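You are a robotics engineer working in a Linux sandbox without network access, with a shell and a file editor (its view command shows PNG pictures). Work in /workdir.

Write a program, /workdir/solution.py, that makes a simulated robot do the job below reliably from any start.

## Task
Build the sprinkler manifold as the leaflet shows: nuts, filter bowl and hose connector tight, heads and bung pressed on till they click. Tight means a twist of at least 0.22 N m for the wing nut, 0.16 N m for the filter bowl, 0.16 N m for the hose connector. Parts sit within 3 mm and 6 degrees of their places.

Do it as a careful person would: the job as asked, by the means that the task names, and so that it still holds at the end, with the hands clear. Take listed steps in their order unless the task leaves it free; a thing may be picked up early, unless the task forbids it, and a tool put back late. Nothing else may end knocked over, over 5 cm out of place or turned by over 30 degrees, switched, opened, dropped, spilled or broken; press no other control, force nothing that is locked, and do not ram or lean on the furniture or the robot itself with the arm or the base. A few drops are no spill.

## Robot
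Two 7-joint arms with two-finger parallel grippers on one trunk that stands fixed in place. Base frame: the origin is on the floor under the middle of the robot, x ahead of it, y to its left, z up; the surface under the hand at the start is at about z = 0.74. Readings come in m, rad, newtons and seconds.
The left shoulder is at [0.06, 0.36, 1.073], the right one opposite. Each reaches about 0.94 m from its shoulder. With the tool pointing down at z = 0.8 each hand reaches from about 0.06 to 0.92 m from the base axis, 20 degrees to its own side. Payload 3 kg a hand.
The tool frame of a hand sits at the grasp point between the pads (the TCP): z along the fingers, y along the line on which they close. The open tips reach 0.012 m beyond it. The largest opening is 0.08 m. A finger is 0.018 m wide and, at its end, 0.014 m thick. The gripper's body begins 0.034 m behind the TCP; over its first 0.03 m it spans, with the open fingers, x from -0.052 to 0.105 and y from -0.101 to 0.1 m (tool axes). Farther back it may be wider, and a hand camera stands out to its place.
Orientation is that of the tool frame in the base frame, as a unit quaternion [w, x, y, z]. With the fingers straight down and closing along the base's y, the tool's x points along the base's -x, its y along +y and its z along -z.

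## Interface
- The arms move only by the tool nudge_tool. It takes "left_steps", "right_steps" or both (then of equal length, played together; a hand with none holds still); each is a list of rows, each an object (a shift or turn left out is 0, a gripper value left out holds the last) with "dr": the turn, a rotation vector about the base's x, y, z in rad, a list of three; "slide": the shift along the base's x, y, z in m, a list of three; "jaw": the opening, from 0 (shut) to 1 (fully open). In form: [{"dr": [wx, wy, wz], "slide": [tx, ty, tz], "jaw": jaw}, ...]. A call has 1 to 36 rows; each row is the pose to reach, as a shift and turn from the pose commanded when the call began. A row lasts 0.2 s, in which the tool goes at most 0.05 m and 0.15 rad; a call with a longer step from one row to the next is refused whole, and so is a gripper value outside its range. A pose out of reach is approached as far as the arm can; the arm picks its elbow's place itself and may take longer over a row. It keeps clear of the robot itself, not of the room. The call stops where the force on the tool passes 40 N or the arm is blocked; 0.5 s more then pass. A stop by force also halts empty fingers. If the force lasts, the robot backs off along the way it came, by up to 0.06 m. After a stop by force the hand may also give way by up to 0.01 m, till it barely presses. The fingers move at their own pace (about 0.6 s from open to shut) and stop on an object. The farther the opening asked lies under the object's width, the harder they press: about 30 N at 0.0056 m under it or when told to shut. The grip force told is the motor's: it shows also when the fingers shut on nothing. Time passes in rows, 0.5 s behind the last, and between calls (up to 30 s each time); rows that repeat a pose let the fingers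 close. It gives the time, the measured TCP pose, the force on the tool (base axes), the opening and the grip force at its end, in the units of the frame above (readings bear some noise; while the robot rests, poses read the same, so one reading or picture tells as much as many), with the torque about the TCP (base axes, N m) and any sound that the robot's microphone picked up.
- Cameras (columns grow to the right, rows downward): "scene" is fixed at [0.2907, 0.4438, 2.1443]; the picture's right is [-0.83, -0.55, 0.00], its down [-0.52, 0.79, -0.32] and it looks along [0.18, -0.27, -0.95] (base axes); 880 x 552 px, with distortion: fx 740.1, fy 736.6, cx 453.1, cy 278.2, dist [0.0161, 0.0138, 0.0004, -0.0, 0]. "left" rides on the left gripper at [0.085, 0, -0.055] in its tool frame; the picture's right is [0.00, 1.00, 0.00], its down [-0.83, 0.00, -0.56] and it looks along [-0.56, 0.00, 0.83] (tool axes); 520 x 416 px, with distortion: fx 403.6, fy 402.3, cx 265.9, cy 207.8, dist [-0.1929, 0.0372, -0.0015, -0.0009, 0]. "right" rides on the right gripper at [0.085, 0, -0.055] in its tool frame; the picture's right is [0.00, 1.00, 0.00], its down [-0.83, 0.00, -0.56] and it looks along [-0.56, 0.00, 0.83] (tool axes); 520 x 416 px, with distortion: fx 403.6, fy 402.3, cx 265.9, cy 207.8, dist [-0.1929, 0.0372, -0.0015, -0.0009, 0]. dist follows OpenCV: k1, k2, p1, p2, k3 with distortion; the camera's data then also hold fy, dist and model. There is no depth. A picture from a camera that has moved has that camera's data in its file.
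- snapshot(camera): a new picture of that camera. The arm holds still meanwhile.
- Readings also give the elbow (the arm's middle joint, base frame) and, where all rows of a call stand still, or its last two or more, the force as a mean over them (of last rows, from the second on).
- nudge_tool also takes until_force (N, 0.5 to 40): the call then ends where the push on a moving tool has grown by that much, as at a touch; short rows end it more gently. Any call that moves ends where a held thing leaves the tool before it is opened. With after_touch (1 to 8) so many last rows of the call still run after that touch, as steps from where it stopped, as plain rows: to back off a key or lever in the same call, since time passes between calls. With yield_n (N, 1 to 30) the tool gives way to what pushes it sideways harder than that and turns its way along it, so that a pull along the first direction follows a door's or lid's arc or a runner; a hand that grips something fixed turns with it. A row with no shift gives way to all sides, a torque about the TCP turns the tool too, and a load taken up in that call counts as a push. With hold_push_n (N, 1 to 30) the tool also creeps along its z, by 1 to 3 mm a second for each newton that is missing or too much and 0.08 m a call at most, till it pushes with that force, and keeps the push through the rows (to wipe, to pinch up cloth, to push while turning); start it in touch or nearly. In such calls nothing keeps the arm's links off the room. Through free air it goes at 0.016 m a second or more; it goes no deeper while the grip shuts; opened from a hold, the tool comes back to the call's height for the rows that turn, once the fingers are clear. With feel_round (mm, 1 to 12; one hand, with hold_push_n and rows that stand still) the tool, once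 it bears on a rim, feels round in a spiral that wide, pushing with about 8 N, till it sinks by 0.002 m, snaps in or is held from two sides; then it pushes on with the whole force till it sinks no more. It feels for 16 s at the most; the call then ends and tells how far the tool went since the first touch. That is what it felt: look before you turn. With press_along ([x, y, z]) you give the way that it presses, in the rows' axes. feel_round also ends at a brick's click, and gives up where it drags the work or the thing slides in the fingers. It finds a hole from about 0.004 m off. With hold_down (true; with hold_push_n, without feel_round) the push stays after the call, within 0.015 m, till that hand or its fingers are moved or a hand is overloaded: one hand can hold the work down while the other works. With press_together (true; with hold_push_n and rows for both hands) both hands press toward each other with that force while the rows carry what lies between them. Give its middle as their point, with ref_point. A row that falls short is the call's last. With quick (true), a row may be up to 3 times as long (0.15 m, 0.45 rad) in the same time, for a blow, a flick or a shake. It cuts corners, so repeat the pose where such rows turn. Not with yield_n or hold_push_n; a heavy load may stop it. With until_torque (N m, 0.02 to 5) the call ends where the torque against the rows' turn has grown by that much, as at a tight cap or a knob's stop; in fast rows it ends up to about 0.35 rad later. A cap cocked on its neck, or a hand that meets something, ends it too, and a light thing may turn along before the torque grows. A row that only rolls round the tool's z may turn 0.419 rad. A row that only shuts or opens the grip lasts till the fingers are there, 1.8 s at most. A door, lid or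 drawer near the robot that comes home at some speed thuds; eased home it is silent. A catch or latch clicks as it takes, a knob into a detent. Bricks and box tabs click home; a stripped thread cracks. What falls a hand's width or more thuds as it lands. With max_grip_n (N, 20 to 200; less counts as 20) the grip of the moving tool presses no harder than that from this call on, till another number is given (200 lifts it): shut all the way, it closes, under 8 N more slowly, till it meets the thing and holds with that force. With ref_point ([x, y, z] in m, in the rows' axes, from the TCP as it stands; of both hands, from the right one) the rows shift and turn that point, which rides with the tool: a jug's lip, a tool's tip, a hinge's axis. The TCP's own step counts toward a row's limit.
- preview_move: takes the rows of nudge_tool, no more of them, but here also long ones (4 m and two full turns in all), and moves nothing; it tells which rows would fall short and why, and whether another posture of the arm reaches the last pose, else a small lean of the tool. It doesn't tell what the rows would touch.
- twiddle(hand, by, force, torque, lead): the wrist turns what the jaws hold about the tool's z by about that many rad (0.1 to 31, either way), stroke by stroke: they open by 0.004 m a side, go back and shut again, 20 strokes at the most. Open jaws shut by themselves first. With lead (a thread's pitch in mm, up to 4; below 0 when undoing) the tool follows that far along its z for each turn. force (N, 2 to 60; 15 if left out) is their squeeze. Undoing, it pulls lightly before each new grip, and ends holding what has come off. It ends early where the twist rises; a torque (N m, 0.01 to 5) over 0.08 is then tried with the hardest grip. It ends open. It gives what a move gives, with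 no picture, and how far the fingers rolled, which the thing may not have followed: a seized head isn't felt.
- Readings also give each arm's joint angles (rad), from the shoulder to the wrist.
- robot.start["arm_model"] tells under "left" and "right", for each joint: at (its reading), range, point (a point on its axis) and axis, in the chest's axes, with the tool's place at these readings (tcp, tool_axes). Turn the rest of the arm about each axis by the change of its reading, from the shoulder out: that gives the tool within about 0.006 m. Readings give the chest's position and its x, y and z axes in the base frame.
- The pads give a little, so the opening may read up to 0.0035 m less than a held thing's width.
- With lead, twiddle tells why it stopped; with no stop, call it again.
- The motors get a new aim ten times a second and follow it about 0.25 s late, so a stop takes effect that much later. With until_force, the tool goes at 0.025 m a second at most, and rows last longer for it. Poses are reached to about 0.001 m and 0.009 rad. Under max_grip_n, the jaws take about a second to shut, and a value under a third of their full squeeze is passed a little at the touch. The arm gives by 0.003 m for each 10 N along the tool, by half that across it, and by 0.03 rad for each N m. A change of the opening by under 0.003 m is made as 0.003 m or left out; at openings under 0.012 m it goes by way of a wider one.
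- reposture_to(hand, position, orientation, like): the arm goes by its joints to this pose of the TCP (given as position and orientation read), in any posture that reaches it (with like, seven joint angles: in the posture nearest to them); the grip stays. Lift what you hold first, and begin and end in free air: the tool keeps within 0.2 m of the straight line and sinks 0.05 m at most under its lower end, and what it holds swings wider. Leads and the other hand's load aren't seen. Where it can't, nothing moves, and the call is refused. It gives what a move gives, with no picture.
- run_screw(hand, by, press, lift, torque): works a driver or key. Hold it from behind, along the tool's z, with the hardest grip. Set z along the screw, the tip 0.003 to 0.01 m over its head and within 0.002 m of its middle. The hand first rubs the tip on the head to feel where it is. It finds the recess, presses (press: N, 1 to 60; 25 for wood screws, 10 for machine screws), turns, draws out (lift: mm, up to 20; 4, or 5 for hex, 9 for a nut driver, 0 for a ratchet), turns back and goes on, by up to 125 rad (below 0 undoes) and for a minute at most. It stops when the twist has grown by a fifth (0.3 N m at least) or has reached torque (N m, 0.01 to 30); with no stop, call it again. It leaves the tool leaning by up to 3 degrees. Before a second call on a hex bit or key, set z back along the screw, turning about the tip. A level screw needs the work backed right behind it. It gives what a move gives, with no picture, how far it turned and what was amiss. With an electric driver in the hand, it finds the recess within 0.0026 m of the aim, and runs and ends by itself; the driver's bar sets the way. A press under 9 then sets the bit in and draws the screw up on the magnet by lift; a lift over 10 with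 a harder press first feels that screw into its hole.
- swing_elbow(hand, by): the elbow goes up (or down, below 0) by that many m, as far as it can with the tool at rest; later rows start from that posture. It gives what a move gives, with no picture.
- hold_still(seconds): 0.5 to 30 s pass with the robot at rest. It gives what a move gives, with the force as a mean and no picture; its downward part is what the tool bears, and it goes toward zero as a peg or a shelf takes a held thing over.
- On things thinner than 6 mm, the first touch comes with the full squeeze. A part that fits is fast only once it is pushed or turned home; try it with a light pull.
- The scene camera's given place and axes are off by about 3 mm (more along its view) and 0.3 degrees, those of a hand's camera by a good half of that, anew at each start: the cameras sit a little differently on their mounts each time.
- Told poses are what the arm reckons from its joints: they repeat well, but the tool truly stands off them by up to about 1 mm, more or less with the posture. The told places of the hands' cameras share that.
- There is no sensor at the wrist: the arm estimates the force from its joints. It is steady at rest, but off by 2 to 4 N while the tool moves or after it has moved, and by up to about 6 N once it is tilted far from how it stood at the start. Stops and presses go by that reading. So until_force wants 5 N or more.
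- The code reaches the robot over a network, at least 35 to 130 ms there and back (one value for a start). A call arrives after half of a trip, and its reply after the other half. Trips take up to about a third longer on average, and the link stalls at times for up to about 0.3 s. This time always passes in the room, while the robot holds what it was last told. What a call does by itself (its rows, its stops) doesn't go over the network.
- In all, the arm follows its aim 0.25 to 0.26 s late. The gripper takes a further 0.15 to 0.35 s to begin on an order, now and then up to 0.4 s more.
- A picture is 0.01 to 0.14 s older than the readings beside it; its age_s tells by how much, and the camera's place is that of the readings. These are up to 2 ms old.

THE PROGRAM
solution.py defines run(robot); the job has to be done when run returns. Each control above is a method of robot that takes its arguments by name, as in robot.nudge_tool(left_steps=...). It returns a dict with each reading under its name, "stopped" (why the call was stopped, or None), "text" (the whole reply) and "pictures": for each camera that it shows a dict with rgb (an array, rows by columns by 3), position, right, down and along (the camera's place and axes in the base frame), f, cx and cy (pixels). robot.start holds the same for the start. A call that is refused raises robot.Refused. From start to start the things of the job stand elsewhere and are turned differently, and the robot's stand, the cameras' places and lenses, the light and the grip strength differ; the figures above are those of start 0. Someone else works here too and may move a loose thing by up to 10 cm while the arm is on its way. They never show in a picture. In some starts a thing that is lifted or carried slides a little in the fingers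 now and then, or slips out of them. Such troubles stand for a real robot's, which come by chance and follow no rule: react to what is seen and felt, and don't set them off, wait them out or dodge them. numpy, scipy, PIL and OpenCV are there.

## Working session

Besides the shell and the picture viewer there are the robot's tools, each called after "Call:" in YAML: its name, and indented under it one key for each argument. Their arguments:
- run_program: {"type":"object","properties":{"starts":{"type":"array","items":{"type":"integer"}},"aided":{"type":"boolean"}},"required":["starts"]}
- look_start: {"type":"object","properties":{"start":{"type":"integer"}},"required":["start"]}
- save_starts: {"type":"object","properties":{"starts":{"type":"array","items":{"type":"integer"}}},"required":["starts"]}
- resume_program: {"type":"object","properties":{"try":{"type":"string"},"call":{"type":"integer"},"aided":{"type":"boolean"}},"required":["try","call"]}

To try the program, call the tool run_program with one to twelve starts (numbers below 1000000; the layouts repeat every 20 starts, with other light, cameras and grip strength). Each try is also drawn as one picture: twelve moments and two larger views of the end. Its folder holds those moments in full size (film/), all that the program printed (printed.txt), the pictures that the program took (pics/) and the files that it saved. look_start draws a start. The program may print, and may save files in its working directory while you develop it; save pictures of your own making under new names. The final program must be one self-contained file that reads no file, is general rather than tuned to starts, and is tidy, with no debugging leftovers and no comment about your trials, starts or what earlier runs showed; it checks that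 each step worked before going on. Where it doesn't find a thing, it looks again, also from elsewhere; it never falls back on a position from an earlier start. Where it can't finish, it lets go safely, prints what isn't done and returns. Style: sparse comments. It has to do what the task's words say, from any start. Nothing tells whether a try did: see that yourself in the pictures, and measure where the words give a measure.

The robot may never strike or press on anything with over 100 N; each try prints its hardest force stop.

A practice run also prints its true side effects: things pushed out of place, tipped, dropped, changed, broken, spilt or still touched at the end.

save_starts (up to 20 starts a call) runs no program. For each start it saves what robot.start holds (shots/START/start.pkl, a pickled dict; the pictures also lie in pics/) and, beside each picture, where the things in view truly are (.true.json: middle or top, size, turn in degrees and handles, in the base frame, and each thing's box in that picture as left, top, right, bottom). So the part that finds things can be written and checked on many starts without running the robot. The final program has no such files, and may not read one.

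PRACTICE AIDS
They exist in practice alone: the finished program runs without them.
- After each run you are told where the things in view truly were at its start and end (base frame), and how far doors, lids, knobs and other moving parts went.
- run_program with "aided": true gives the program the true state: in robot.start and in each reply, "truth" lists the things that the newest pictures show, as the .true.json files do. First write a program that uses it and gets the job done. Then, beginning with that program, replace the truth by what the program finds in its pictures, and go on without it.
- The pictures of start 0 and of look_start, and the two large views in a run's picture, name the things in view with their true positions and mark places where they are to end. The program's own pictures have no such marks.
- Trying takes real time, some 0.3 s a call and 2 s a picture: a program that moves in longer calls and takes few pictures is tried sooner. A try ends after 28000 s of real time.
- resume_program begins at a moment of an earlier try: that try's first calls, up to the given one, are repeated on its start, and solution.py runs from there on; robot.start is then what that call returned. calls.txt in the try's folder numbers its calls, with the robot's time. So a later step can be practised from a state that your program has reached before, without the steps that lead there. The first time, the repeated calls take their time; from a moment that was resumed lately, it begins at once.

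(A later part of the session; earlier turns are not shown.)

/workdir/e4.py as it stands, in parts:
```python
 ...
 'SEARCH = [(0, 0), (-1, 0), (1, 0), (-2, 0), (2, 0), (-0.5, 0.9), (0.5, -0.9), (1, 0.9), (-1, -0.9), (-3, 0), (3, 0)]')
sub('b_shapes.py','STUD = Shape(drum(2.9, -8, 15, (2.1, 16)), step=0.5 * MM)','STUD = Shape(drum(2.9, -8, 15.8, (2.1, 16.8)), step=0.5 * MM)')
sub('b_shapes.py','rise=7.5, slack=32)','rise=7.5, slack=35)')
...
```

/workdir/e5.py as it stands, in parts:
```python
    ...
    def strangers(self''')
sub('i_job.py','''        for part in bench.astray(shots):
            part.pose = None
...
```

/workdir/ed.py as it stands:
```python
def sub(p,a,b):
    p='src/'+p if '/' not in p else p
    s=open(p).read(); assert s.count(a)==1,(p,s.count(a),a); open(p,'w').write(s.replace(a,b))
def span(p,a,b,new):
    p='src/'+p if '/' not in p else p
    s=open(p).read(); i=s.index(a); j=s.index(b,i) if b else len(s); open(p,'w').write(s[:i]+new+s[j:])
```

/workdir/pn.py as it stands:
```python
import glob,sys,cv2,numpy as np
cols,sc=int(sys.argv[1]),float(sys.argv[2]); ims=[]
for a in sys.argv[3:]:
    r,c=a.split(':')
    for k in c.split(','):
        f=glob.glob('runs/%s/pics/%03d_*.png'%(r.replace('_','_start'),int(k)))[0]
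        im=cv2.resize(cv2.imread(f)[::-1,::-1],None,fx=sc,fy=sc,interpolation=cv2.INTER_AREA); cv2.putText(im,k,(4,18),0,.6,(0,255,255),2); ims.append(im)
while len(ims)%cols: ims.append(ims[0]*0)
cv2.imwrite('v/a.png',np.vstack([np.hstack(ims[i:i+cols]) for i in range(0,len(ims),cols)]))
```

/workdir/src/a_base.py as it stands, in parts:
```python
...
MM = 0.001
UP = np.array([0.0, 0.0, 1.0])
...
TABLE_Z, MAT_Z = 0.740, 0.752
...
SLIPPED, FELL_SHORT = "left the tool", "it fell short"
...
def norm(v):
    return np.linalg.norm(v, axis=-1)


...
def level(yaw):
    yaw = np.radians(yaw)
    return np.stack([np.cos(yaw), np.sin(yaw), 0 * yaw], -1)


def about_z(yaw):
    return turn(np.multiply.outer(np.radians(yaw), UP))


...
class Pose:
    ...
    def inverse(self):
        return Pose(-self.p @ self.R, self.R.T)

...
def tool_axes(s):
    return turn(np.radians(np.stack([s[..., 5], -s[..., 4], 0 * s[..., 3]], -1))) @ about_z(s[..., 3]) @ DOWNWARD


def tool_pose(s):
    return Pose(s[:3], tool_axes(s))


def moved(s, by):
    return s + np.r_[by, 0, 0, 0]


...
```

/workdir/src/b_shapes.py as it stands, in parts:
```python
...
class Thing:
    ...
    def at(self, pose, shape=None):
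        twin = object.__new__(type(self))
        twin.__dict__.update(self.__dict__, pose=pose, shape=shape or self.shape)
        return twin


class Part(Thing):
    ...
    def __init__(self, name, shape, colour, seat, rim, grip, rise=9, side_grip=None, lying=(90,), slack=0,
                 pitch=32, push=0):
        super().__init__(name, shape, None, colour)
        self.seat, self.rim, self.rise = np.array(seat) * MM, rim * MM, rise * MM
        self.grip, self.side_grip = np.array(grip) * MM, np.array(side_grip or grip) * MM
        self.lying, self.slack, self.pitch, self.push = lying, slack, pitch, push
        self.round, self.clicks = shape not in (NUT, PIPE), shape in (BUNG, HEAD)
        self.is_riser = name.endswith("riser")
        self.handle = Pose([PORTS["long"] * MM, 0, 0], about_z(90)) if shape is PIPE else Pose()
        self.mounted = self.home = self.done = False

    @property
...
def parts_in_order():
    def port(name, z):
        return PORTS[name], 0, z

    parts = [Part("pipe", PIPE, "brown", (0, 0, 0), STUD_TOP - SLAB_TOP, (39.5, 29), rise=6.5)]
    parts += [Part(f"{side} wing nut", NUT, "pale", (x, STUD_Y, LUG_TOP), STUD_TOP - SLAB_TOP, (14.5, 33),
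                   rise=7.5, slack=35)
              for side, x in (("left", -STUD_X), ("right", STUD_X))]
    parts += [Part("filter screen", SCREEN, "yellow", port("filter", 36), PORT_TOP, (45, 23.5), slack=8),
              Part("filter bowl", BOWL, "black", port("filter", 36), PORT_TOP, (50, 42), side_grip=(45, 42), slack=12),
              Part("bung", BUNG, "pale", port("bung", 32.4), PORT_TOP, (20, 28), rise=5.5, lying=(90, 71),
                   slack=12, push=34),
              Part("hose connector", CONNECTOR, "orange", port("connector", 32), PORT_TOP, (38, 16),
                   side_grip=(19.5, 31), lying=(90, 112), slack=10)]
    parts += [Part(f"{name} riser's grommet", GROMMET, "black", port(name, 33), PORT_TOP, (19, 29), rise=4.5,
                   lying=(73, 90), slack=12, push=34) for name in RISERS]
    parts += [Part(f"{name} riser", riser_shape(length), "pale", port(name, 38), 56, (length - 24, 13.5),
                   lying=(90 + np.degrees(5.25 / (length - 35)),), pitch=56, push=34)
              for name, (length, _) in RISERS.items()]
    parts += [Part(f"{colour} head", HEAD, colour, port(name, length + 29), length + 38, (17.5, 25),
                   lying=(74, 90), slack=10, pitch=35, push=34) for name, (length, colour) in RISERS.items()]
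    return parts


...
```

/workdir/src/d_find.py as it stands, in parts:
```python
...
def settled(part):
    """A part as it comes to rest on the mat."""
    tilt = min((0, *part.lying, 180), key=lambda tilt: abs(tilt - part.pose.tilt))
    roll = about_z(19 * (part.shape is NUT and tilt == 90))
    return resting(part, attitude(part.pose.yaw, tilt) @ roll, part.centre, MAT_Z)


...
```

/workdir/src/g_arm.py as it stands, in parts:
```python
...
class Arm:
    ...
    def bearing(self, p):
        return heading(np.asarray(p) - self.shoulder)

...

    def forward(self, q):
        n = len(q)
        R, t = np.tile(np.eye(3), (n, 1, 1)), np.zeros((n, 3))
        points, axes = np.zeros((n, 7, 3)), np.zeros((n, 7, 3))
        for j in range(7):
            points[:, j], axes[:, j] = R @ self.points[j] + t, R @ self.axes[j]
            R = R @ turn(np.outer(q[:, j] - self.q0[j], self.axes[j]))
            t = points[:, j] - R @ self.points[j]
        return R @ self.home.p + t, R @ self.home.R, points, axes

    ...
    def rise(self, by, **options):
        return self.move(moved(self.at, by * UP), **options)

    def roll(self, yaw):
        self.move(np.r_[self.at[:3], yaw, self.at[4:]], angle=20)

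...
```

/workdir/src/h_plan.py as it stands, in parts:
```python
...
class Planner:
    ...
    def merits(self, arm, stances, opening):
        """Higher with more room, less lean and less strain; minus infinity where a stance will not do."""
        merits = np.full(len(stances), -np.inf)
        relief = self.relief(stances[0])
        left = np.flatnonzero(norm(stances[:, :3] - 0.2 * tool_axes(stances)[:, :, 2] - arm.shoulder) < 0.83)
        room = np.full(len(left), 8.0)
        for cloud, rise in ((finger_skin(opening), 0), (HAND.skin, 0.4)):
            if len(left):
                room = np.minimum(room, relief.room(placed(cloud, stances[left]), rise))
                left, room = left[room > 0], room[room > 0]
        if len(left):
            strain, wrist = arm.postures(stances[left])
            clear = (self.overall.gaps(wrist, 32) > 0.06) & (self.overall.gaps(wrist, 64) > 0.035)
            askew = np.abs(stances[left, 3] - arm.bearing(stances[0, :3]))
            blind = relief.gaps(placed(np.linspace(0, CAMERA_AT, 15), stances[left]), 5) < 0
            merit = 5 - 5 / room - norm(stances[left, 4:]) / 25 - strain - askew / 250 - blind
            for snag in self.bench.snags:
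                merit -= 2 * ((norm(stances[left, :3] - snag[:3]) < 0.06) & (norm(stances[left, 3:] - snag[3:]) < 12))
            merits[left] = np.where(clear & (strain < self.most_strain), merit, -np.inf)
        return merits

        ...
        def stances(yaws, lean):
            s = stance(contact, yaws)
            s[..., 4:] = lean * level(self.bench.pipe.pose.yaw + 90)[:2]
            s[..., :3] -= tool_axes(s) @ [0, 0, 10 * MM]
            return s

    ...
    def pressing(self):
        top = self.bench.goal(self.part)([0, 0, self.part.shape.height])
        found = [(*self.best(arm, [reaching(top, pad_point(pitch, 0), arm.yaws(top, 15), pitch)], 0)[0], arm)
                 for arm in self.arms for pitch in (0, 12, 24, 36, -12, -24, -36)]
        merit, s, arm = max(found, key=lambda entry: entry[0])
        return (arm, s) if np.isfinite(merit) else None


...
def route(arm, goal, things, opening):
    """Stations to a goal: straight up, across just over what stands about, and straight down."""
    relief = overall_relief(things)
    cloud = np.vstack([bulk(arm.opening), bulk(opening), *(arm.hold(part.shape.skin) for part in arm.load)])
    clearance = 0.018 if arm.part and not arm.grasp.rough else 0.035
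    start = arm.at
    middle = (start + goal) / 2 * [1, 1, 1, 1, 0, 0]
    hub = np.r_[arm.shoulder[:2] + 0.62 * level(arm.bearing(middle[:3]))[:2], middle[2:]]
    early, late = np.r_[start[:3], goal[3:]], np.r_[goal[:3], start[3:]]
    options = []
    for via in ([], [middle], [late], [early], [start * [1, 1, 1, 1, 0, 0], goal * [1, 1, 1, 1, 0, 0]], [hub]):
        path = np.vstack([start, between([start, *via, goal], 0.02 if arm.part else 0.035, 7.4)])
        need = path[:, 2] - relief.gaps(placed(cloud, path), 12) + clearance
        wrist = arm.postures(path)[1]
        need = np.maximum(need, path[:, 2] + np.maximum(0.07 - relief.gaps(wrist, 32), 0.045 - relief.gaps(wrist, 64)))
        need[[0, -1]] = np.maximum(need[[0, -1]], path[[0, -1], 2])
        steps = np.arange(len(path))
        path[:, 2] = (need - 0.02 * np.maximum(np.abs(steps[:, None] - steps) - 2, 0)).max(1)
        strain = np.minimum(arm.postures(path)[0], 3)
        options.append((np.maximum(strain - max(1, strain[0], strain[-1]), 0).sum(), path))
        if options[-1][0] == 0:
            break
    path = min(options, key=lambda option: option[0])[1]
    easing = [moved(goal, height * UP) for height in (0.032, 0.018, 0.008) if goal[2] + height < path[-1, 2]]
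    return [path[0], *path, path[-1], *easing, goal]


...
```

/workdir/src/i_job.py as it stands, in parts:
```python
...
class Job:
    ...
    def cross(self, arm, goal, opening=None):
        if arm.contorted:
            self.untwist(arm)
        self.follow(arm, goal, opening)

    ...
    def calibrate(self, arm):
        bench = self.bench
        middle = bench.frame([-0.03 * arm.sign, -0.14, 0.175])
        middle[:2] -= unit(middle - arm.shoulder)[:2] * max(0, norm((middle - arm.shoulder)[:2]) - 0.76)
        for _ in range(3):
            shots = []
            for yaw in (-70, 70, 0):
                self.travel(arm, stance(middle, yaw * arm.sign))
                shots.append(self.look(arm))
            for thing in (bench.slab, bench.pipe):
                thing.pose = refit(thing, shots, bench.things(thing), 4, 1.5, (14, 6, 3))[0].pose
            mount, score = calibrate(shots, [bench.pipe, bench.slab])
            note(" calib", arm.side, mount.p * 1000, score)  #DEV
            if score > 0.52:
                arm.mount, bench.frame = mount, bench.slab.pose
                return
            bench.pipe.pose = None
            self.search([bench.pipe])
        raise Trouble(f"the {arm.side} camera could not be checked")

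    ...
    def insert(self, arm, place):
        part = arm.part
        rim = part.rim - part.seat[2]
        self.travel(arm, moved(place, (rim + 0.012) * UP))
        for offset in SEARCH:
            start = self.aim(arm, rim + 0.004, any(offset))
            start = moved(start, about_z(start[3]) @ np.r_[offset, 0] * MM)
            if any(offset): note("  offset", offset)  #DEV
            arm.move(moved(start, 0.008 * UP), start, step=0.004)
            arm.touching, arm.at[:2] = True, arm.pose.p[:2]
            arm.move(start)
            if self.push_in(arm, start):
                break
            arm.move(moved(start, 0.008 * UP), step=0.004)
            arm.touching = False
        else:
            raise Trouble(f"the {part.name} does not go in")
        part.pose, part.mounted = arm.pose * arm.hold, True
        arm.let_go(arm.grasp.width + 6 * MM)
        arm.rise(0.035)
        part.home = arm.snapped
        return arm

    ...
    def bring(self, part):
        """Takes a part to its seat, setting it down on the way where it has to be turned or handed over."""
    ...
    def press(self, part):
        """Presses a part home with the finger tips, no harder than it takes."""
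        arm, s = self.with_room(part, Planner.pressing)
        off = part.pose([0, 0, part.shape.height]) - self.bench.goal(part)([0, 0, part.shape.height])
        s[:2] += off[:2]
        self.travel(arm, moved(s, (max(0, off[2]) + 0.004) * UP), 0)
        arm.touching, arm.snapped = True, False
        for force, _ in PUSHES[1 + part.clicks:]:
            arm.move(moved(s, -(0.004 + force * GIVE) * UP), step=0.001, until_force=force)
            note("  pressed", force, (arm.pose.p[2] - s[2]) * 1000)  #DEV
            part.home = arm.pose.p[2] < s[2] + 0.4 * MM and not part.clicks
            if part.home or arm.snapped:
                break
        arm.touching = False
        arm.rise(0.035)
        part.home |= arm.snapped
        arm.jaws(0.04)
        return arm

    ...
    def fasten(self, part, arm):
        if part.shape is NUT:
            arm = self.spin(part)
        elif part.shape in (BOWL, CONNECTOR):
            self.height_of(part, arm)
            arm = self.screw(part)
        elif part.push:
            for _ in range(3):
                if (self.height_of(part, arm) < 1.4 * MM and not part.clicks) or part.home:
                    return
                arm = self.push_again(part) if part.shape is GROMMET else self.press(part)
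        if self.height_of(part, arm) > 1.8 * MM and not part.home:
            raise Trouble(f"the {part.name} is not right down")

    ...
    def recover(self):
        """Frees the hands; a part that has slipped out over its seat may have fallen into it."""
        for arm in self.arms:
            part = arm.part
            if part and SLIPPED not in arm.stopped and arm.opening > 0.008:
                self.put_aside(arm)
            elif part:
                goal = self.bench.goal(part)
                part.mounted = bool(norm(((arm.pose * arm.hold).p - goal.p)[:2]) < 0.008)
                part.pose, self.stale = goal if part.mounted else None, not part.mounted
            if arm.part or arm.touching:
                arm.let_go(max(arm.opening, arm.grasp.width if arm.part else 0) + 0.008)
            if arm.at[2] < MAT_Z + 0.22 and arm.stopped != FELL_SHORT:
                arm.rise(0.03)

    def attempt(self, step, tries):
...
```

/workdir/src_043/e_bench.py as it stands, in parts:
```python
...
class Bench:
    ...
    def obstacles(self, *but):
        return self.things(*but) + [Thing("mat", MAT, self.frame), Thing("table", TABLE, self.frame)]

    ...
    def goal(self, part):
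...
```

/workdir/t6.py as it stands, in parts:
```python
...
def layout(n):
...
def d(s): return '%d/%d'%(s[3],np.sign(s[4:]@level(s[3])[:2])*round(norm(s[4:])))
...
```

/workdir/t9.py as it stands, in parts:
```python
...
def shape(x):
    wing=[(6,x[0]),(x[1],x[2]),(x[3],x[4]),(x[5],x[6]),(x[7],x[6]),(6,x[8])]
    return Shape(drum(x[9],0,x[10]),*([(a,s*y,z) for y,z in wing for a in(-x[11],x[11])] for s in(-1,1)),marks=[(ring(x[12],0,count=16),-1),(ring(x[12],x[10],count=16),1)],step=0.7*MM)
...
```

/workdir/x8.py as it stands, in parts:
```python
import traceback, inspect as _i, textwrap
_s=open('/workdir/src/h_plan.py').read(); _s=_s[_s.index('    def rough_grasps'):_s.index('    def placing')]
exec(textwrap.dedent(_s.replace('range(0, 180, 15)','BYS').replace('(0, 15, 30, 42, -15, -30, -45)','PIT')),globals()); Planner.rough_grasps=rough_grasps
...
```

```bash
cd /workdir && cp old/final_047.py solution.py && cat src/a_base.py | sed -n 1,142p && cat src/f_room.py && cat mc.py
```

```text
"""Builds the sprinkler manifold in the order of its leaflet."""
from dataclasses import dataclass, replace
from functools import cached_property, partial
from itertools import combinations, islice, product

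import cv2
import numpy as np
from scipy.ndimage import gaussian_filter1d
from scipy.spatial import ConvexHull
from scipy.spatial.transform import Rotation

MM = 0.001
UP = np.array([0.0, 0.0, 1.0])
DOWNWARD = np.diag([-1.0, 1.0, -1.0])
TABLE_Z, MAT_Z = 0.740, 0.752
CAMERA_AT = np.array([0.085, 0.0, -0.055])
CAMERA_ALONG = np.array([-0.56, 0.0, 0.83])
SEARCH = [(0, 0), (-1, 0), (1, 0), (-2, 0), (2, 0), (-0.5, 0.9), (0.5, -0.9), (1, 0.9), (-1, -0.9), (-3, 0), (3, 0)]
OVERVIEWS = [((0.17, -0.04), (0.4, -0.03)), ((0.02, -0.1), (0.25, -0.15)), ((0.05, 0.05), (0.3, 0.12), (0.52, 0))]
PUSHES = [(7, 0.3), (13, 2.8), (20, 5.3), (27, 6), (34, 6)]  # N, and the mm that a part must have sunk by then
GIVE = 0.6 * MM  # of the arm and the pads together, for each newton
WHITE = 256
SLIPPED, FELL_SHORT = "left the tool", "it fell short"
FORK_GAP, FORK_HEIGHT = 9.5 * MM, 11.5 * MM


class Trouble(Exception):
    """A step did not work out."""


def note(*a):  #DEV
    print(*[np.round(x, 2) if isinstance(x, (np.ndarray, float, tuple)) else x for x in a], file=LOG, flush=True)  #DEV
LOG = None  #DEV
np.set_printoptions(suppress=True, linewidth=250)  #DEV
# ---------------------------------------------------------------- geometry (metres and degrees)

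def turn(vector):
    return Rotation.from_rotvec(vector).as_matrix()


def rotvec(matrix):
    return Rotation.from_matrix(matrix).as_rotvec()


def norm(v):
    return np.linalg.norm(v, axis=-1)


def unit(v):
    return v / np.maximum(norm(v), 1e-12)[..., None]


def wrap(degrees, period=360.0):
    return (degrees + period / 2) % period - period / 2


def heading(v):
    return np.degrees(np.arctan2(v[..., 1], v[..., 0]))


def level(yaw):
    yaw = np.radians(yaw)
    return np.stack([np.cos(yaw), np.sin(yaw), 0 * yaw], -1)


def about_z(yaw):
    return turn(np.multiply.outer(np.radians(yaw), UP))


def attitude(yaw, tilt):
    """Axes whose z is tilted toward the yaw and whose y stays level."""
    return about_z(yaw) @ turn([0, np.radians(tilt), 0])


class Pose:
    def __init__(self, p=(0.0, 0.0, 0.0), R=np.eye(3)):
        self.p, self.R = np.array(p, float), np.array(R, float)

    def __call__(self, points):
        return np.asarray(points, float) @ self.R.T + self.p

    def __mul__(self, other):
        return Pose(self(other.p), self.R @ other.R)

    def inverse(self):
        return Pose(-self.p @ self.R, self.R.T)

    def shifted(self, by):
        return Pose(self.p + by, self.R)

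    @property
    def axis(self):
        return self.R[:, 2]

    @property
    def yaw(self):
        return heading(self.R[:, 1]) - 90

    @property
    def tilt(self):
        return np.degrees(np.arccos(np.clip(self.R[2, 2], -1, 1)))


def stance(p, yaw, pitch=0.0):
    """A tool pose as x, y, z, unwrapped yaw and the level vector by which the fingers lean.

    A positive pitch points the fingers along the yaw and lowers the camera.
    """
    yaw, pitch = np.broadcast_arrays(np.array(yaw, float), pitch)
    lean = level(yaw)[..., :2] * pitch[..., None]
    return np.concatenate([np.broadcast_to(p, yaw.shape + (3,)), yaw[..., None], lean], -1)


def tool_axes(s):
    return turn(np.radians(np.stack([s[..., 5], -s[..., 4], 0 * s[..., 3]], -1))) @ about_z(s[..., 3]) @ DOWNWARD


def tool_pose(s):
    return Pose(s[:3], tool_axes(s))


def moved(s, by):
    return s + np.r_[by, 0, 0, 0]


def reaching(point, pad, yaw, pitch):
    """Stances that bring a point of the tool to a point of the room."""
    s = stance(point, yaw, pitch)
    s[..., :3] -= tool_axes(s) @ pad
    return s


def between(stations, step, angle):
    """Stances from the first station (left out) through the others."""
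    path = []
    for a, b in zip(stations, stations[1:]):
        way = b - a
        count = int(np.ceil(max(norm(way[:3]) / step, (abs(way[3]) + norm(way[4:])) / angle, 0.1) - 1e-6))
        path += [a + way * k / count for k in range(1, count + 1)]


# ---------------------------------------------------------------- room for the hand

class Relief:
    """Heights of things round a place, widened by each of some margins (mm)."""

    def __init__(self, things, centre, half=0.2, cell=MM, margins=(1, 2, 3, 5, 8)):
        self.origin, self.cell = np.array(centre[:2]) - half, cell
        count = int(2 * half / cell)
        top = np.zeros((count, count), np.float32)
        for thing in things:
            for piece, planes in zip(thing.shape.pieces, thing.shape.planes):
                cells = (thing.pose(piece)[:, :2] - self.origin) / cell
                (i, j), (k, m) = np.clip([cells.min(0) - 1, cells.max(0) + 2], 0, count).astype(int)
                xy = np.stack(np.mgrid[i:k, j:m], -1) * cell + self.origin
                normals = planes[:, :3] @ thing.pose.R.T
                side = xy @ normals[:, :2].T + planes[:, 3] - normals @ thing.pose.p - norm(normals[:, :2]) * cell / 2
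                rise = np.where(np.abs(normals[:, 2]) < 1e-6, 1e-6, normals[:, 2])
                upper, lower = (-side / rise)[..., rise > 0].min(-1), (-side / rise)[..., rise < 0].max(-1)
                upper = np.minimum(upper, thing.pose(piece)[:, 2].max())
                top[i:k, j:m] = np.maximum(top[i:k, j:m], np.where(upper >= lower, upper, 0))
        self.tops = {}
        for margin in margins:
            width = 2 * round(margin * MM / cell) + 1
            self.tops[margin] = cv2.dilate(top, cv2.getStructuringElement(cv2.MORPH_ELLIPSE, (width, width)))

    def gaps(self, points, margin):
        cells = ((points[..., :2] - self.origin) / self.cell + 0.5).astype(int).clip(0, len(self.tops[margin]) - 1)
        return (points[..., 2] - self.tops[margin][cells[..., 0], cells[..., 1]]).min(-1)

    def room(self, points, rise):
        """For each cloud of points the widest margin it keeps sideways; rise is the share kept below."""
        room, left = np.zeros(len(points)), np.arange(len(points))
        for margin in self.tops:
            left = left[self.gaps(points[left], margin) > (0.6 + rise * margin) * MM]
            room[left] = margin
        return room


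def overall_relief(things):
    return Relief(things, (0.7, 0), 0.8, 4 * MM, (12, 32, 64))


def placed(points, stances):
    axes = tool_axes(stances).transpose(0, 2, 1).astype(np.float32)
    return points.astype(np.float32) @ axes + stances[:, None, :3].astype(np.float32)


def finger_skin(opening):
    return np.vstack([finger.pose(FINGER.skin) for finger in fingers(Pose(), opening)])


def clears_palm(points):
    return not ((points[:, 2] < -33 * MM) & (np.abs(points[:, 0]) < 22 * MM)).any()


def pad_point(pitch, rise):
    """The middle of a pad at a height over its lowest corner, in the tool frame."""
    sin, cos = np.sin(np.radians(abs(pitch))) + 1e-6, np.cos(np.radians(pitch))
    rise = min(rise / MM, 9 * (sin + cos)) + 0.01
    inset = (min(18, rise / sin) + max(0, (rise - 18 * cos) / sin)) / 2
    return np.array([np.copysign(9 - inset, pitch) if inset < 9 else 0, 0, 12 - (rise - inset * sin) / cos]) * MM


"""mc.py first last [only-file]: parts dropped at random; dry run of bring"""
from t6 import *
from multiprocessing import Pool
def depth(a,b):
    P=b.pose.inverse()(a.pose(a.shape.skin))
    return max(-(P@e[:,:3].T+e[:,3]).max(1).min() for e in b.shape.planes)
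def case(seed):
    r=np.random.default_rng(seed); n=seed%20
    B,A=layout(n)
    k=r.choice(np.arange(1,16),p=np.array([3,3,1,2.5,1,2.5]+[1]*9)/22); p=B.parts[k]
    for q in B.parts[:k]: q.mounted=True; q.pose=B.goal(q)
    if not p.pose: return None
    a,g=p.centre,B.goal(p).p; mid=B.frame([r.uniform(-.2,.05),-.14,0])
    a,b=[(a,g),(a,mid),(mid,g)][r.integers(3) if k in(1,2,4,6) else 0]
    c=a+(b-a)*r.uniform(); Rs=rests(p); tl=np.degrees(np.arccos(Rs[:,2,2].clip(-1,1)))
    w=np.where((tl<1)|(tl>179),0.1/np.maximum(((tl<1)).sum(),1),0.8/((tl>1)&(tl<179)).sum()); R=Rs[r.choice(len(Rs),p=w/w.sum())]
    def put(c): 
        t=resting(p,R,c,MAT_Z); return resting(p,R,c,B.supports(t,0)[0])
    def free(t): return all(norm(o.centre-t.centre)>o.shape.radius+t.shape.radius or depth(t,o)<2e-4 for o in B.things(p)) and -0.195<B.frame.inverse()(t.centre)[1]<0.15
    for i in range(300):
        t=put(c+r.normal(0,0.004+i*0.0005,3))
        if free(t): break
    way=level(np.array(r.uniform(0,360)))
    for _ in range(int(r.exponential(15))):
        u=t.at(t.pose.shifted(way*0.002))
        if not free(u): break
        v=put(u.centre); t=v if free(v) else t
    p.pose=t.pose
    return B,A,p
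def dry(B,A,p):
    J=object.__new__(Job); J.bench,J.arms=B,A; o=[]; cur=[]
    J.inspect=lambda q:None
    def pick(q,m): cur[:]=q,m; o.append(('[%s]'%q.name if q is not p else '')+'%s%s>%s m%.1f z%d'%(m.grasp.arm.side[0],d(m.grasp.stance),d(m.place),m.merit,m.grasp.point[2]*1000)+'E'*int(m.grasp.endwise))
    def set_down(a,pl): q,m=cur; q.pose=settled(q.at(m.landing)).pose
    def shove(q,arm,s,op,by,*k): o.append('SHOVE %s %s %d'%(d(s),np.round(by*1000),op*1000)); q.pose=q.pose.shifted(by)
    J.pick,J.set_down,J.insert,J.shove=pick,set_down,lambda a,b:None,shove
    try: J.bring(p); return True,o
    except Trouble as e: return False,o
def one(seed):
    c=case(seed)
    if not c: return None
    B,A,p=c; t0=time.time()
    s='%d %s t%d y%d %s'%(seed,p.name.replace("riser's ",''),round(p.pose.tilt),wrap(p.pose.yaw-B.frame.yaw),(B.frame.inverse()(p.centre)*1000).round().astype(int).tolist())
    ng=len(Planner(B,A,p).grasps(p.pose))
    ok,o=dry(B,A,p)
    return seed,ok,s+' g%d '%ng+' '.join(o),time.time()-t0
if __name__=='__main__':
    S=range(int(sys.argv[1]),int(sys.argv[2])) if len(sys.argv)>2 else [int(l.split()[0]) for l in open(sys.argv[1])]
    with Pool(os.cpu_count()) as P: R=[r for r in P.imap_unordered(one,S) if r]
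    R.sort(); pickle.dump(R,open('mc.pkl','wb'))
    open('mc_fail.txt','w').write(''.join(r[2]+'\n' for r in R if not r[1]))
    print(len(R),'failed',sum(not r[1] for r in R),'mean s',np.mean([r[3] for r in R]).round(1),'max',max(r[3] for r in R))
```

```bash
cd /workdir && cat t6.py | head -50; cat vis.py | head -20; cat > t29.py <<'EOF'
from t6 import *
B,A=layout(11)
a=A[1]; print(a.points.round(4)); print(a.home.inverse()(a.points).round(4))
print(norm(a.points[3]-a.points[0])+norm(a.points[5]-a.points[3]))
q=np.array([[0.485, 1.134, 0.002, 0.469, 0.003, 1.365, -0.024]])
t,R,P,ax=a.forward(q); print(t,norm(P[0,5]-a.shoulder),a.shoulder)
for e in (.55,.625,.7,.8,1.0):
    q[0,3]=e; print(e,norm(a.forward(q)[2][0,5]-a.shoulder))
EOF
./py t29.py; nproc
```

```text
from vis import *
import sys, os
D=dataset()
class Rb: pass
def layout(n):
    rb=Rb(); rb.start=pickle.load(open('shots/%d/start.pkl'%n,'rb'))
    T=list(D[n+20]['T']) if n+20 in D else []
    for f in glob.glob('shots/%d/pics/*.true.json'%n):
        for t in json.load(open(f))['things']:
            if not any(k['name']==t['name'] and norm(np.array(k['centre'])-t['centre'])<0.012 for k in T): T.append(t)
    B=Bench(); by=lambda n:[t for t in T if t['name']==n]
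    if by('mounting slab'): t=by('mounting slab')[0]; c=np.array(t['centre']); yaw=t['yaw']
    else:
        r=(by('long riser')+by('medium riser'))[0]; yaw=r['yaw']; c=np.array(r['centre'])-(0.295 if r['name'][0]=='l' else 0.235)*level(yaw)-0.035*level(yaw+90)
    yaw=wrap(yaw+90,180)-90
    B.frame=B.slab.pose=Pose([*c[:2],MAT_Z],about_z(yaw)); B.block.pose=B.frame*Pose([0.295,0.035,0])
    used=[]
    for p in B.parts:
        c=[t for t in by(tname(p.name)) if not any(t is u for u in used)]
        if not c: continue
        t=c[0]; used.append(t); yw=t['yaw']
        if p.shape is NUT: yw-=90
        tilt=t['tilt'] if t['tilt'] in(0,180) else p.lying[0]
        sup=t['foot_top_z'][0] if tilt in(0,180) else (MAT_Z if abs(B.frame.inverse()(t['centre'])[0])<0.455 else TABLE_Z)
        p.pose=resting(p,attitude(yw,tilt),np.array(t['centre']),sup).pose
    if not B.pipe.pose: B.pipe.pose=B.frame*Pose([0,-0.15,0])
    return B,[Arm(rb,s) for s in('left','right')]
def d(s): return '%d/%d'%(s[3],np.sign(s[4:]@level(s[3])[:2])*round(norm(s[4:])))
if __name__=='__main__':
  for n in [int(a) for a in sys.argv[1].split(',')]:
    B,A=layout(n); t0=time.time(); out=[]
    for p in B.parts:
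        o=p.name.replace("riser's ",'')+':'
        J=object.__new__(Job); J.bench,J.arms=B,A
        if p.pose:
            J.inspect=lambda q:None
            def pick(q,m):
                global o,cur
                cur=q,m
                if q is not p: o+=' [%s]'%q.name
                if m.merit<3 or not m.final or norm(m.place[4:])>21: o+=' %s %s>%s m%.1f'%(m.grasp.arm.side[0],d(m.grasp.stance),d(m.place),m.merit)+'E'*int(m.grasp.endwise)
            def set_down(a,pl):
                global o
                q,m=cur; q.pose=settled(q.at(m.landing)).pose; o+=' @%d,%d'%tuple(B.frame.inverse()(q.centre)[:2]*1000)+('LYING' if q.pose.tilt>1 else ' t%d'%m.landing.tilt)
            J.pick,J.set_down,J.insert=pick,set_down,lambda a,b:None
            try: J.bring(p)
            except Trouble as e: o+=' NONE'
        p.mounted=True
        p.pose=B.goal(p); P=Planner(B,A,p)
        if p.shape is NUT: r=Planner(B,A,p,(B.slab,B.pipe)).fork_stroke(); o+=' FORK '+(str((r[0].side[0],r[1].keywords['lean'],int(r[2]))) if r else 'NONE')
from dev import *
import time
for _f in sorted(glob.glob('src/[a-y]_*.py')): exec(compile(open(_f).read(),_f,'exec'))
def mkshot(x,mount=None):
    p=dict(x['pic']); p['rgb']=cv2.imread(x['file'])[:,:,::-1]
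    return Shot(p,mount or Pose(),fingers(Pose(x['p'],x['R']),x['open']))
def tname(n):
    for k,v in (('grommet','rubber grommet'),('nut','wing nut'),('bung','flushing bung'),('pipe','manifold pipe'),('slab','mounting slab')):
        if n.endswith(k): return v
    return n.replace(' head',' sprinkler head')
def overlay(shot,things,others=(),scale=2,crop=None,gamma=1.0):
    im=cv2.resize(shot.rgb[:,:,::-1],None,fx=scale,fy=scale,interpolation=cv2.INTER_CUBIC)
    if gamma!=1: im=(255*(im/255.)**gamma).astype(np.uint8)
    for t in things:
        _,px,_=shot.contour(t,[o for o in list(things)+list(others) if o is not t])
        for p in px: cv2.circle(im,tuple((((p+0.5)*scale-0.5)*8).round().astype(int)),5,(255,255,0),-1,cv2.LINE_AA,3)
    if crop:
        c=(shot.project(things[0].centre)*scale).astype(int); h=crop*scale
        im=cv2.copyMakeBorder(im,2*h,2*h,2*h,2*h,cv2.BORDER_CONSTANT); c=c.clip(-h,np.array(shot.size)*scale+h)+2*h; im=im[c[1]-h:c[1]+h,c[0]-h:c[0]+h]
    return im[::-1,::-1].copy()
[[ 0.0599 -0.3601  1.0731]
 [ 0.0599 -0.3601  1.0731]
 [ 0.1023 -0.3558  1.3862]
 [ 0.1827 -0.341   1.3751]
 [ 0.545  -0.2736  1.2393]
 [ 0.545  -0.2736  1.2393]
 [ 0.6315 -0.2572  1.1323]]
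[[ 0.5716 -0.1033 -0.041 ]
 [ 0.5716 -0.1033 -0.041 ]
 [ 0.5291 -0.0989 -0.3541]
 [ 0.4487 -0.0841 -0.343 ]
 [ 0.0865 -0.0164 -0.207 ]
 [ 0.0865 -0.0164 -0.207 ]
 [ 0.0001  0.     -0.1   ]]
0.7193294753766362
[[0.7936869  0.02805803 1.0135302 ]] 0.7193283552317422 [ 0.059864 -0.360106  1.0731  ]
0.55 0.7187152987234523
0.625 0.7171055541940741
0.7 0.7144961445009901
0.8 0.7094686102868287
1.0 0.6941586903568914
2
```

```bash
cd /workdir && rm -rf src_051 && cp -r src src_051 && cat > e7.py <<'EOF'
from ed import sub
sub('g_arm.py', '''    def forward(self, q):
''', '''    def spare_reach(self, stances):
        wrist, along = self.home.inverse()(self.points[5]), tool_axes(stances)[..., 2]
        out = stances[..., :3] + wrist[2] * along - self.shoulder
        length = norm(self.points[[0, 5]] - self.points[3]).sum()
        return length - np.hypot((out * along).sum(-1), norm(np.cross(out, along)) - norm(wrist[:2]))

    def forward(self, q):
''')
EOF
python3 e7.py; cat > t29.py <<'EOF'
"""dry run of the carries: least spare reach on each route"""
from t6 import *
from multiprocessing import Pool
def one(seed):
    B,A=layout(seed%20); r=np.random.default_rng(seed); out=[]
    if seed>=20:
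        W=Pose([*r.uniform(-.012,.012,2),0],about_z(r.uniform(-1,1)))
        for t in (B.slab,B.block,*B.parts):
            if t.pose: t.pose=W*t.pose
        B.frame=B.slab.pose
    J=object.__new__(Job); J.bench,J.arms=B,A; cur=[]; J.inspect=lambda q:None
    def carry(h):
        q,m=cur; a=m.grasp.arm; a.at=m.grasp.stance; a.pose=tool_pose(a.at); a.part,a.hold,a.grasp,a.opening=q,m.grasp.hold,m.grasp,m.grasp.width
        P=np.array(route(a,moved(m.place,h*UP),B.obstacles(*a.load),a.opening)); a.part=None
        s=a.spare_reach(P).min(); up=min(a.spare_reach(moved(m.place,0.035*UP)),a.spare_reach(moved(m.grasp.stance,0.064*UP)))
        pull=max(norm((P[0]-a.at)[:2]),norm((P[-5]-m.place)[:2])*0)
        if min(s,up)<0.0025: out.append('%s %s %s>%s m%.1f route %.1f up %.1f n%d pull %.1f'%(q.name.replace("riser's ",''),a.side[0],d(m.grasp.stance),d(m.place),m.merit,s*1000,up*1000,len(P),pull*1000))
    def pick(q,m): cur[:]=q,m; N[0]+=1
    def set_down(a,pl): carry(0.014); q,m=cur; q.pose=settled(q.at(m.landing)).pose
    def insert(a,pl): q,m=cur; carry(q.rim-q.seat[2]+0.012)
    J.pick,J.set_down,J.insert=pick,set_down,insert; N=[0]
    for p in B.parts:
        if p.pose:
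            try: J.bring(p)
            except Trouble as e: out.append('NONE '+p.name)
        p.mounted=True; p.pose=B.goal(p)
    return seed,N[0],out
if __name__=='__main__':
    with Pool(2) as P:
        tot=0
        for s,n,o in P.imap(one,range(int(sys.argv[1]),int(sys.argv[2]))):
            tot+=n
            if o: print(s,n,' | '.join(o),flush=True)
        print('picks',tot)
EOF
time ./py t29.py 0 20
```

```text
11 21 long riser r 0/10>30/10 m7.0 route -4.7 up 3.8 n24 pull 0.0
13 21 long riser r 4/10>30/10 m7.1 route -2.1 up 6.5 n24 pull 0.0
picks 425
real	2m25.650s
user	4m37.393s
sys	0m4.777s
```

```bash
cd /workdir && cat > e7.py <<'EOF'
from ed import sub
sub('h_plan.py', '''            merit = 5 - 5 / room - norm(stances[left, 4:]) / 25 - strain - askew / 250 - blind
''', '''            stretched = arm.spare_reach(moved(stances[left], 0.08 * UP)) < 3 * MM
            merit = 5 - 5 / room - norm(stances[left, 4:]) / 25 - strain - askew / 250 - blind - stretched
''')
sub('h_plan.py', '''        options.append((np.maximum(strain - max(1, strain[0], strain[-1]), 0).sum(), path))
''', '''        options.append((np.maximum(strain - strain[[0, -1]].max().clip(1, 1.3), 0).sum(), path))
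''')
sub('h_plan.py', '''    path = min(options, key=lambda option: option[0])[1]
''', '''    path = min(options, key=lambda option: option[0])[1]
    path[:, :3] += np.minimum(arm.spare_reach(path) - 2 * MM, 0)[:, None] * level(arm.bearing(path[:, :3]))
''')
sub('i_job.py', '''        arm.touching = False
        arm.rise(0.03)
        grasp, planner''', '''        arm.touching = False
        arm.back_off()
        grasp, planner''')
sub('i_job.py', '''            if arm.at[2] < MAT_Z + 0.22 and arm.stopped != FELL_SHORT:
                arm.rise(0.03)
''', '''            if arm.at[2] < MAT_Z + 0.22:
                arm.back_off()
''')
sub('g_arm.py', '''    def roll(self, yaw):
''', '''    def back_off(self):
        if self.stopped != FELL_SHORT and self.spare_reach(moved(self.at, 0.03 * UP)) > 0:
            self.rise(0.03)

    def roll(self, yaw):
''')
sub('b_shapes.py', '''(45, 23.5), slack=8),''', '''(45, 23.5), slack=8, push=20),''')
sub('i_job.py', '''        elif part.push:
            for _ in range(3):
''', '''        else:
            for _ in range(3):
''')
sub('i_job.py', '''        off = part.pose([0, 0, part.shape.height]) - self.bench.goal(part)([0, 0, part.shape.height])
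''', '''        off = part.pose(part.top) - self.bench.goal(part)(part.top)
''')
sub('h_plan.py', '''        top = self.bench.goal(self.part)([0, 0, self.part.shape.height])
''', '''        top = self.bench.goal(self.part)(self.part.top)
''')
sub('b_shapes.py', '''        self.mounted = self.home = self.done = False
''', '''        self.top = self.handle([0, 0, shape.height])
        self.mounted = self.home = self.done = False
''')
EOF
python3 e7.py; time ./py t29.py 0 20; cat src/e_bench.py; for f in runs/04[1-5]_*/log.txt; do awk -v f=$f '/move pipe/{on=1} /== left wing/{on=0} on && /seen/{s=$0} END{gsub(/\[[0-9]+\]/,"",s); gsub(/ +/," ",s); if(s) print s}' $f; done | sed -E 's/.*\[ ?(.*)\].*/\1/' | awk '{printf "%s ", $3}'
```

```text
picks 425
# ---------------------------------------------------------------- what is known of the bench

class Bench:
    def __init__(self):
        self.slab = Thing("slab", SLAB, None, "pale")
        self.block = Thing("riser block", BLOCK, None, "wood")
        self.frame = Pose([0.72, 0, MAT_Z], about_z(-90))
        self.parts = parts_in_order()
        self.pipe = self.parts[0]
        self.tints = {}
        self.snags = []  # stances in which something went wrong

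    @property
    def lead(self):
        """The thing by which the assembly is followed."""
        return self.pipe if self.pipe.mounted else self.slab

    def things(self, *but):
        things = [self.slab, self.block, *self.parts]
        if self.slab.pose:
            things.append(Thing("leaflet", LEAFLET, self.frame))
        return [thing for thing in things if thing.pose and thing.name not in [other.name for other in but]]

    def obstacles(self, *but):
        return self.things(*but) + [Thing("mat", MAT, self.frame), Thing("table", TABLE, self.frame)]

    def loose(self):
        return [part for part in self.parts if not part.mounted]

    def under(self, head):
        return next(part for part in self.parts if part.is_riser and part.seat[0] == head.seat[0])

    def goal(self, part):
        base = self.slab.pose * Pose([0, 0, SLAB_TOP * MM])
        if part.shape is PIPE:
            return base
        if part.shape is HEAD and self.under(part).mounted:
            foot = self.under(part).pose(part.seat - self.under(part).seat)
        else:
            foot = (base if part.shape is NUT else self.pipe.pose)(part.seat)
        return Pose(foot, about_z(base.yaw + 90))

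    def see(self, camera, shot):
        """Adds colour classes to a shot, with the mat as the reference."""
        grid = np.stack(np.meshgrid(*[np.arange(1.5, n, 4) for n in shot.size]), -1)
        u, v, _ = cv2.resize(self.frame.inverse()(shot.ground(grid, TABLE_Z)), shot.size).transpose(2, 0, 1)
        shot.bench = (np.abs(u) < 0.62) & (v > (-0.208 if self.slab.pose else -0.3)) & (v < 0.45)
        soft = cv2.GaussianBlur(shot.rgb.astype(np.float32), (0, 0), 0.8) + 8
        bare = soft[(np.abs(u) < 0.43) & (np.abs(v) < 0.18) & ~shot.draw(self.things() + shot.blinds, 5)][::5]
        if camera in self.tints:
            bare = unclipped(bare, self.tints[camera])
            bare = bare[np.ptp(np.log(bare / self.tints[camera]), axis=1) < 0.09]
        else:
            sound = bare[bare.max(1) < WHITE]
            bare = unclipped(bare, np.median(sound[sound[:, 0] >= np.percentile(sound[:, 0], 85)], axis=0))
            bare = bare[bare[:, 1] >= np.median(bare[:, 1])]
        if len(bare) > 500 or camera not in self.tints:
            self.tints[camera] = np.median(bare[bare[:, 1] >= np.percentile(bare[:, 1], 20)], axis=0)
        shot.colours = colour_classes(unclipped(soft, self.tints[camera]), self.tints[camera])
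        return shot

    def astray(self, shots):
        """Loose parts that the shots should show but don't."""
        gone = []
        for part in (part for part in self.loose() if part.pose):
            views = [shot.shows(part, self.things(part)) for shot in shots if shot.faces(part)]
            views = [colour for colour, visible in views if visible > 0.7]
            if views and min(views) < 0.15:
                gone.append(part)
                note("  astray", part.name, views)  #DEV
        return gone

    def stud(self, nut, shot, load=()):
        """How far a nut's stud is seen from where it is thought to be, and how well it is seen."""
        stud = Thing("stud", STUD, self.goal(nut))
        pose, score = fit(stud, [shot], freedom((0.7, 0.7, 0)), [*self.things(self.slab, *load), *load])
        return pose.p - stud.pose.p, score

    def on_studs(self, shot):
        return max(self.stud(part, shot)[1] for part in self.parts if part.shape is NUT) > 0.5

    def shift(self, old, new):
        """Moves the slab with all that is mounted on it, as one of these has moved."""
        change = Pose(new.p, about_z(new.yaw - old.yaw)) * Pose(-old.p)
        for thing in (self.slab, *(part for part in self.parts if part.mounted)):
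            thing.pose = change * thing.pose

    def refind(self, thing, shots):
        """The pose of the slab or the block, found anew if it is not where it was."""
        known = self.things(thing)
        score, _ = judged(thing, [Clues(shot, thing.colour, known) for shot in shots], known, slide=1, spin=0.5)
        better = [guess for other, guess in self.guesses(thing, shots) if other > max(0.5, score + 0.04)]
        if better or score < 0.6: note("  refind", thing.name, score, [(g.pose.p - thing.pose.p) * 1000 for g in better[:1]])  #DEV
        return better[0].pose if better else thing.pose

    def strangers(self, shots, near):
        """Whether the shots agree that something unknown lies near a place."""
        places = []
        for shot in shots:
            odd = np.any([shot.colours[part.colour] for part in self.parts[1:]], axis=0) & shot.bench
            odd &= ~shot.draw(self.things() + shot.blinds, 9)
            _, _, stats, middles = cv2.connectedComponentsWithStats(cv2.erode(odd.astype(np.uint8), np.ones((3, 3))))
            for area, place in zip(stats[1:, 4], shot.ground(middles, MAT_Z + 0.01)[1:]):
                if area * (norm(place - shot.pose.p) / shot.K[0, 0]) ** 2 > 110e-6 and norm(place - near) < 0.13:
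                    places.append(place)
        if places: note("  strangers", self.frame.inverse()(places) * 1000)  #DEV
        return bool(places)

    def supports(self, thing, doubt):
        """Heights on which a thing may rest, when its place is known to within some doubt."""
        if not isinstance(thing, Part):
            return [MAT_Z]
        if thing.mounted:
            return [MAT_Z + SLAB_TOP * MM]
        sunk = thing.is_riser and thing.pose.tilt < 1
        heights = []
        for pose, half, top in ((self.block.pose, (0.085, 0.025), 6 if sunk else 24),
                                (self.slab.pose, (0.17, 0.055), SLAB_TOP), (self.frame, (0.45, 1), 0)):
            beyond = (np.abs(pose.inverse()(thing.centre)[:2]) - half).max() if pose else 1
            if beyond < doubt:
                heights.append(MAT_Z + top * MM)
            if beyond < -doubt:
                return heights
        return heights + [TABLE_Z]

    def find(self, wanted, shots, least=0.5):
        """Places the wanted things that the shots show, the surest first."""
        for bar in (0.7, 0.62, least):
            missing = [thing for thing in wanted if not thing.pose]
            guesses, taken = [], []
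            for shape, colour in dict.fromkeys((thing.shape, thing.colour) for thing in missing):
                kin = [thing for thing in missing if thing.shape is shape and thing.colour == colour]
                guesses += [(score, guess, kin) for score, guess in self.guesses(kin[0], shots)]
            for score, guess, kin in sorted(guesses, key=lambda entry: -entry[0]):
                free = [thing for thing in kin if not thing.pose]
                if score > (bar if taken else least) and free and not any(same_patch(guess, t, shots) for t in taken):
                    free[0].pose = guess.pose
                    free[0].score = score  #DEV
                    taken.append(free[0])
            if not taken:
                break

    def guesses(self, thing, shots, near=None, colour=None):
        known = self.things(thing)
        clues = [Clues(shot, colour or thing.colour, known) for shot in shots]
        found = candidates(thing, clues, known, self.supports, near)
        if thing.is_riser and self.block.pose:
            for hole in self.block.pose([(x, 0, 6 * MM) for x in (-0.06, 0, 0.06)]):
                if near is None or norm((hole - near)[:2]) < 0.03:
                    found.append(judged(thing.at(Pose(hole)), clues, known))
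        return sorted(found, key=lambda pair: -pair[0])


def same_patch(a, b, shots):
    if norm(a.centre - b.centre) > a.shape.radius + b.shape.radius + 0.03:
        return False
    masks = [(shot.draw([a]), shot.draw([b])) for shot in shots if shot.faces(a) and shot.faces(b)]
    return bool(masks) and min((m & n).sum() / max(1, min(m.sum(), n.sum())) for m, n in masks) > 0.45


0.34 0.62 0.59 0.43 0.62 0.62 0.2 0.39 0.02 0.28 0.35 0.41 -0.26 0.25 0.67 0.33 0.15 0.44 0.7 0.11 0.36 0.43 0.71 0.46 -0.51 0.29 -0.15 0.74 0.18 0.47 -0.48 -0.33 -0.06 0.03 -0.19 0.35 0.37 1.37 0.15 0.54 -0.11 0.57 0.34 0.32 -0.11 0.66 0.21 0.28 0.38 
real	2m32.120s
user	4m46.490s
sys	0m7.965s
```

```bash
cd /workdir && ls runs/051_start168/pics | grep png | sed -n 14,30p | tr '\n' ' '; sed -n 33,60p runs/051_start168/calls.txt | tr '\n' ';'; ls runs/051_start169/pics | grep png | tail -14 | tr '\n' ' '; ls runs/048_start162/pics | grep png | sed -n 14,26p | tr '\n' ' '
```

```text
033_left.png 036_left.png 039_left.png 041_left.png 046_right.png 055_right.png 058_right.png 061_right.png 065_right.png 068_right.png 075_right.png 079_left.png 082_left.png 085_left.png 088_left.png 091_left.png 093_left.png 33 94.6 s nudge_tool;34 100.9 s nudge_tool;35 101.1 s snapshot;36 102.1 s nudge_tool;37 104.7 s nudge_tool;38 106.0 s nudge_tool;39 107.5 s nudge_tool;40 108.5 s nudge_tool;41 109.9 s nudge_tool;42 113.1 s nudge_tool;43 113.3 s snapshot;44 116.9 s nudge_tool;45 117.1 s snapshot;46 130.2 s nudge_tool;47 130.4 s snapshot;48 131.4 s nudge_tool;49 134.1 s nudge_tool;50 135.3 s nudge_tool;51 135.4 s snapshot;52 138.7 s nudge_tool;53 138.8 s snapshot;54 140.3 s nudge_tool;55 141.1 s nudge_tool;56 147.6 s nudge_tool;57 148.6 s nudge_tool;58 149.7 s nudge_tool;59 149.8 s snapshot;60 157.5 s nudge_tool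;799_right.png 802_right.png 804_right.png 808_right.png 816_right.png 818_right.png 820_right.png 824_right.png 831_right.png 833_right.png 835_right.png 839_right.png 842_right.png 850_right.png 033_left.png 036_left.png 039_left.png 041_left.png 046_right.png 050_right.png 053_right.png 060_right.png 064_right.png 066_right.png 071_left.png 074_left.png 076_left.png 
```

```bash
cd /workdir && python3 pn.py 4 0.7 051_168:046,055,061,065 048_162:046,050 051_169:850,808
```

```text
(no output)
```

View /workdir/v/a.png

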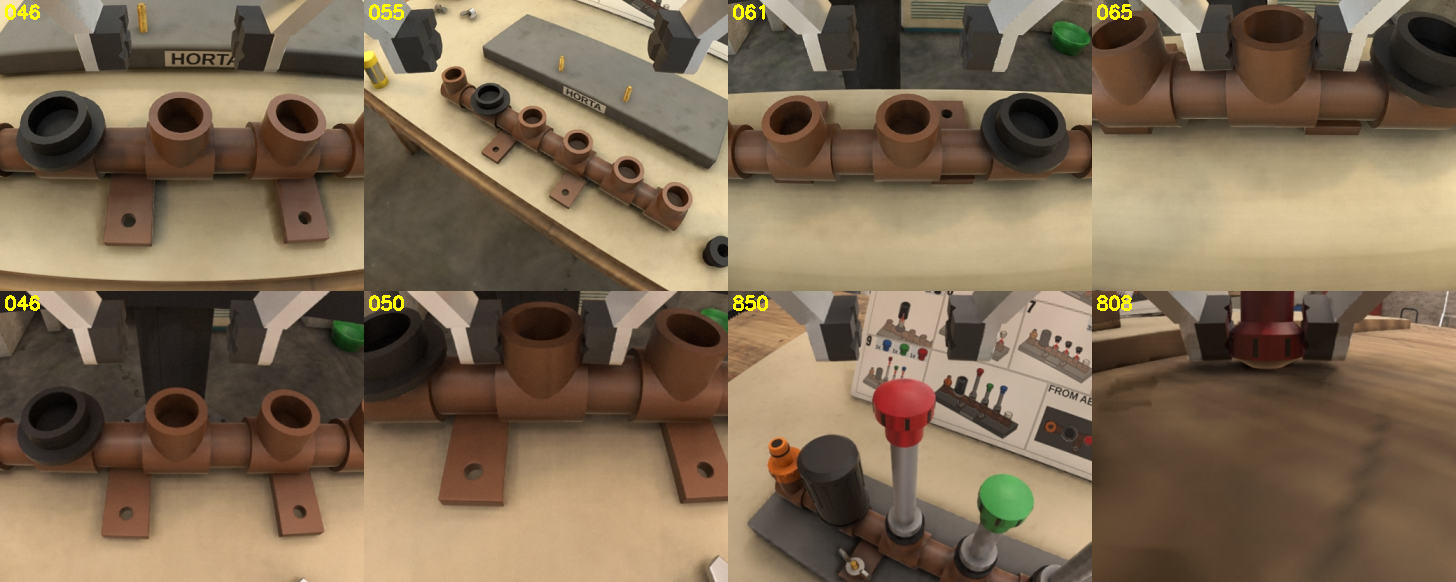

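```bash
cd /workdir && cat > solution.py <<'EOF'
def run(robot):
    print([l for l in robot.start["text"].splitlines() if not l.startswith(("left", "chest"))])
EOF
python3 - <<'EOF'
import cv2
im=cv2.imread('runs/051_start169/film.png'); cv2.imwrite('v/a.png',im[600:])
EOF
```

```text
(no output)
```

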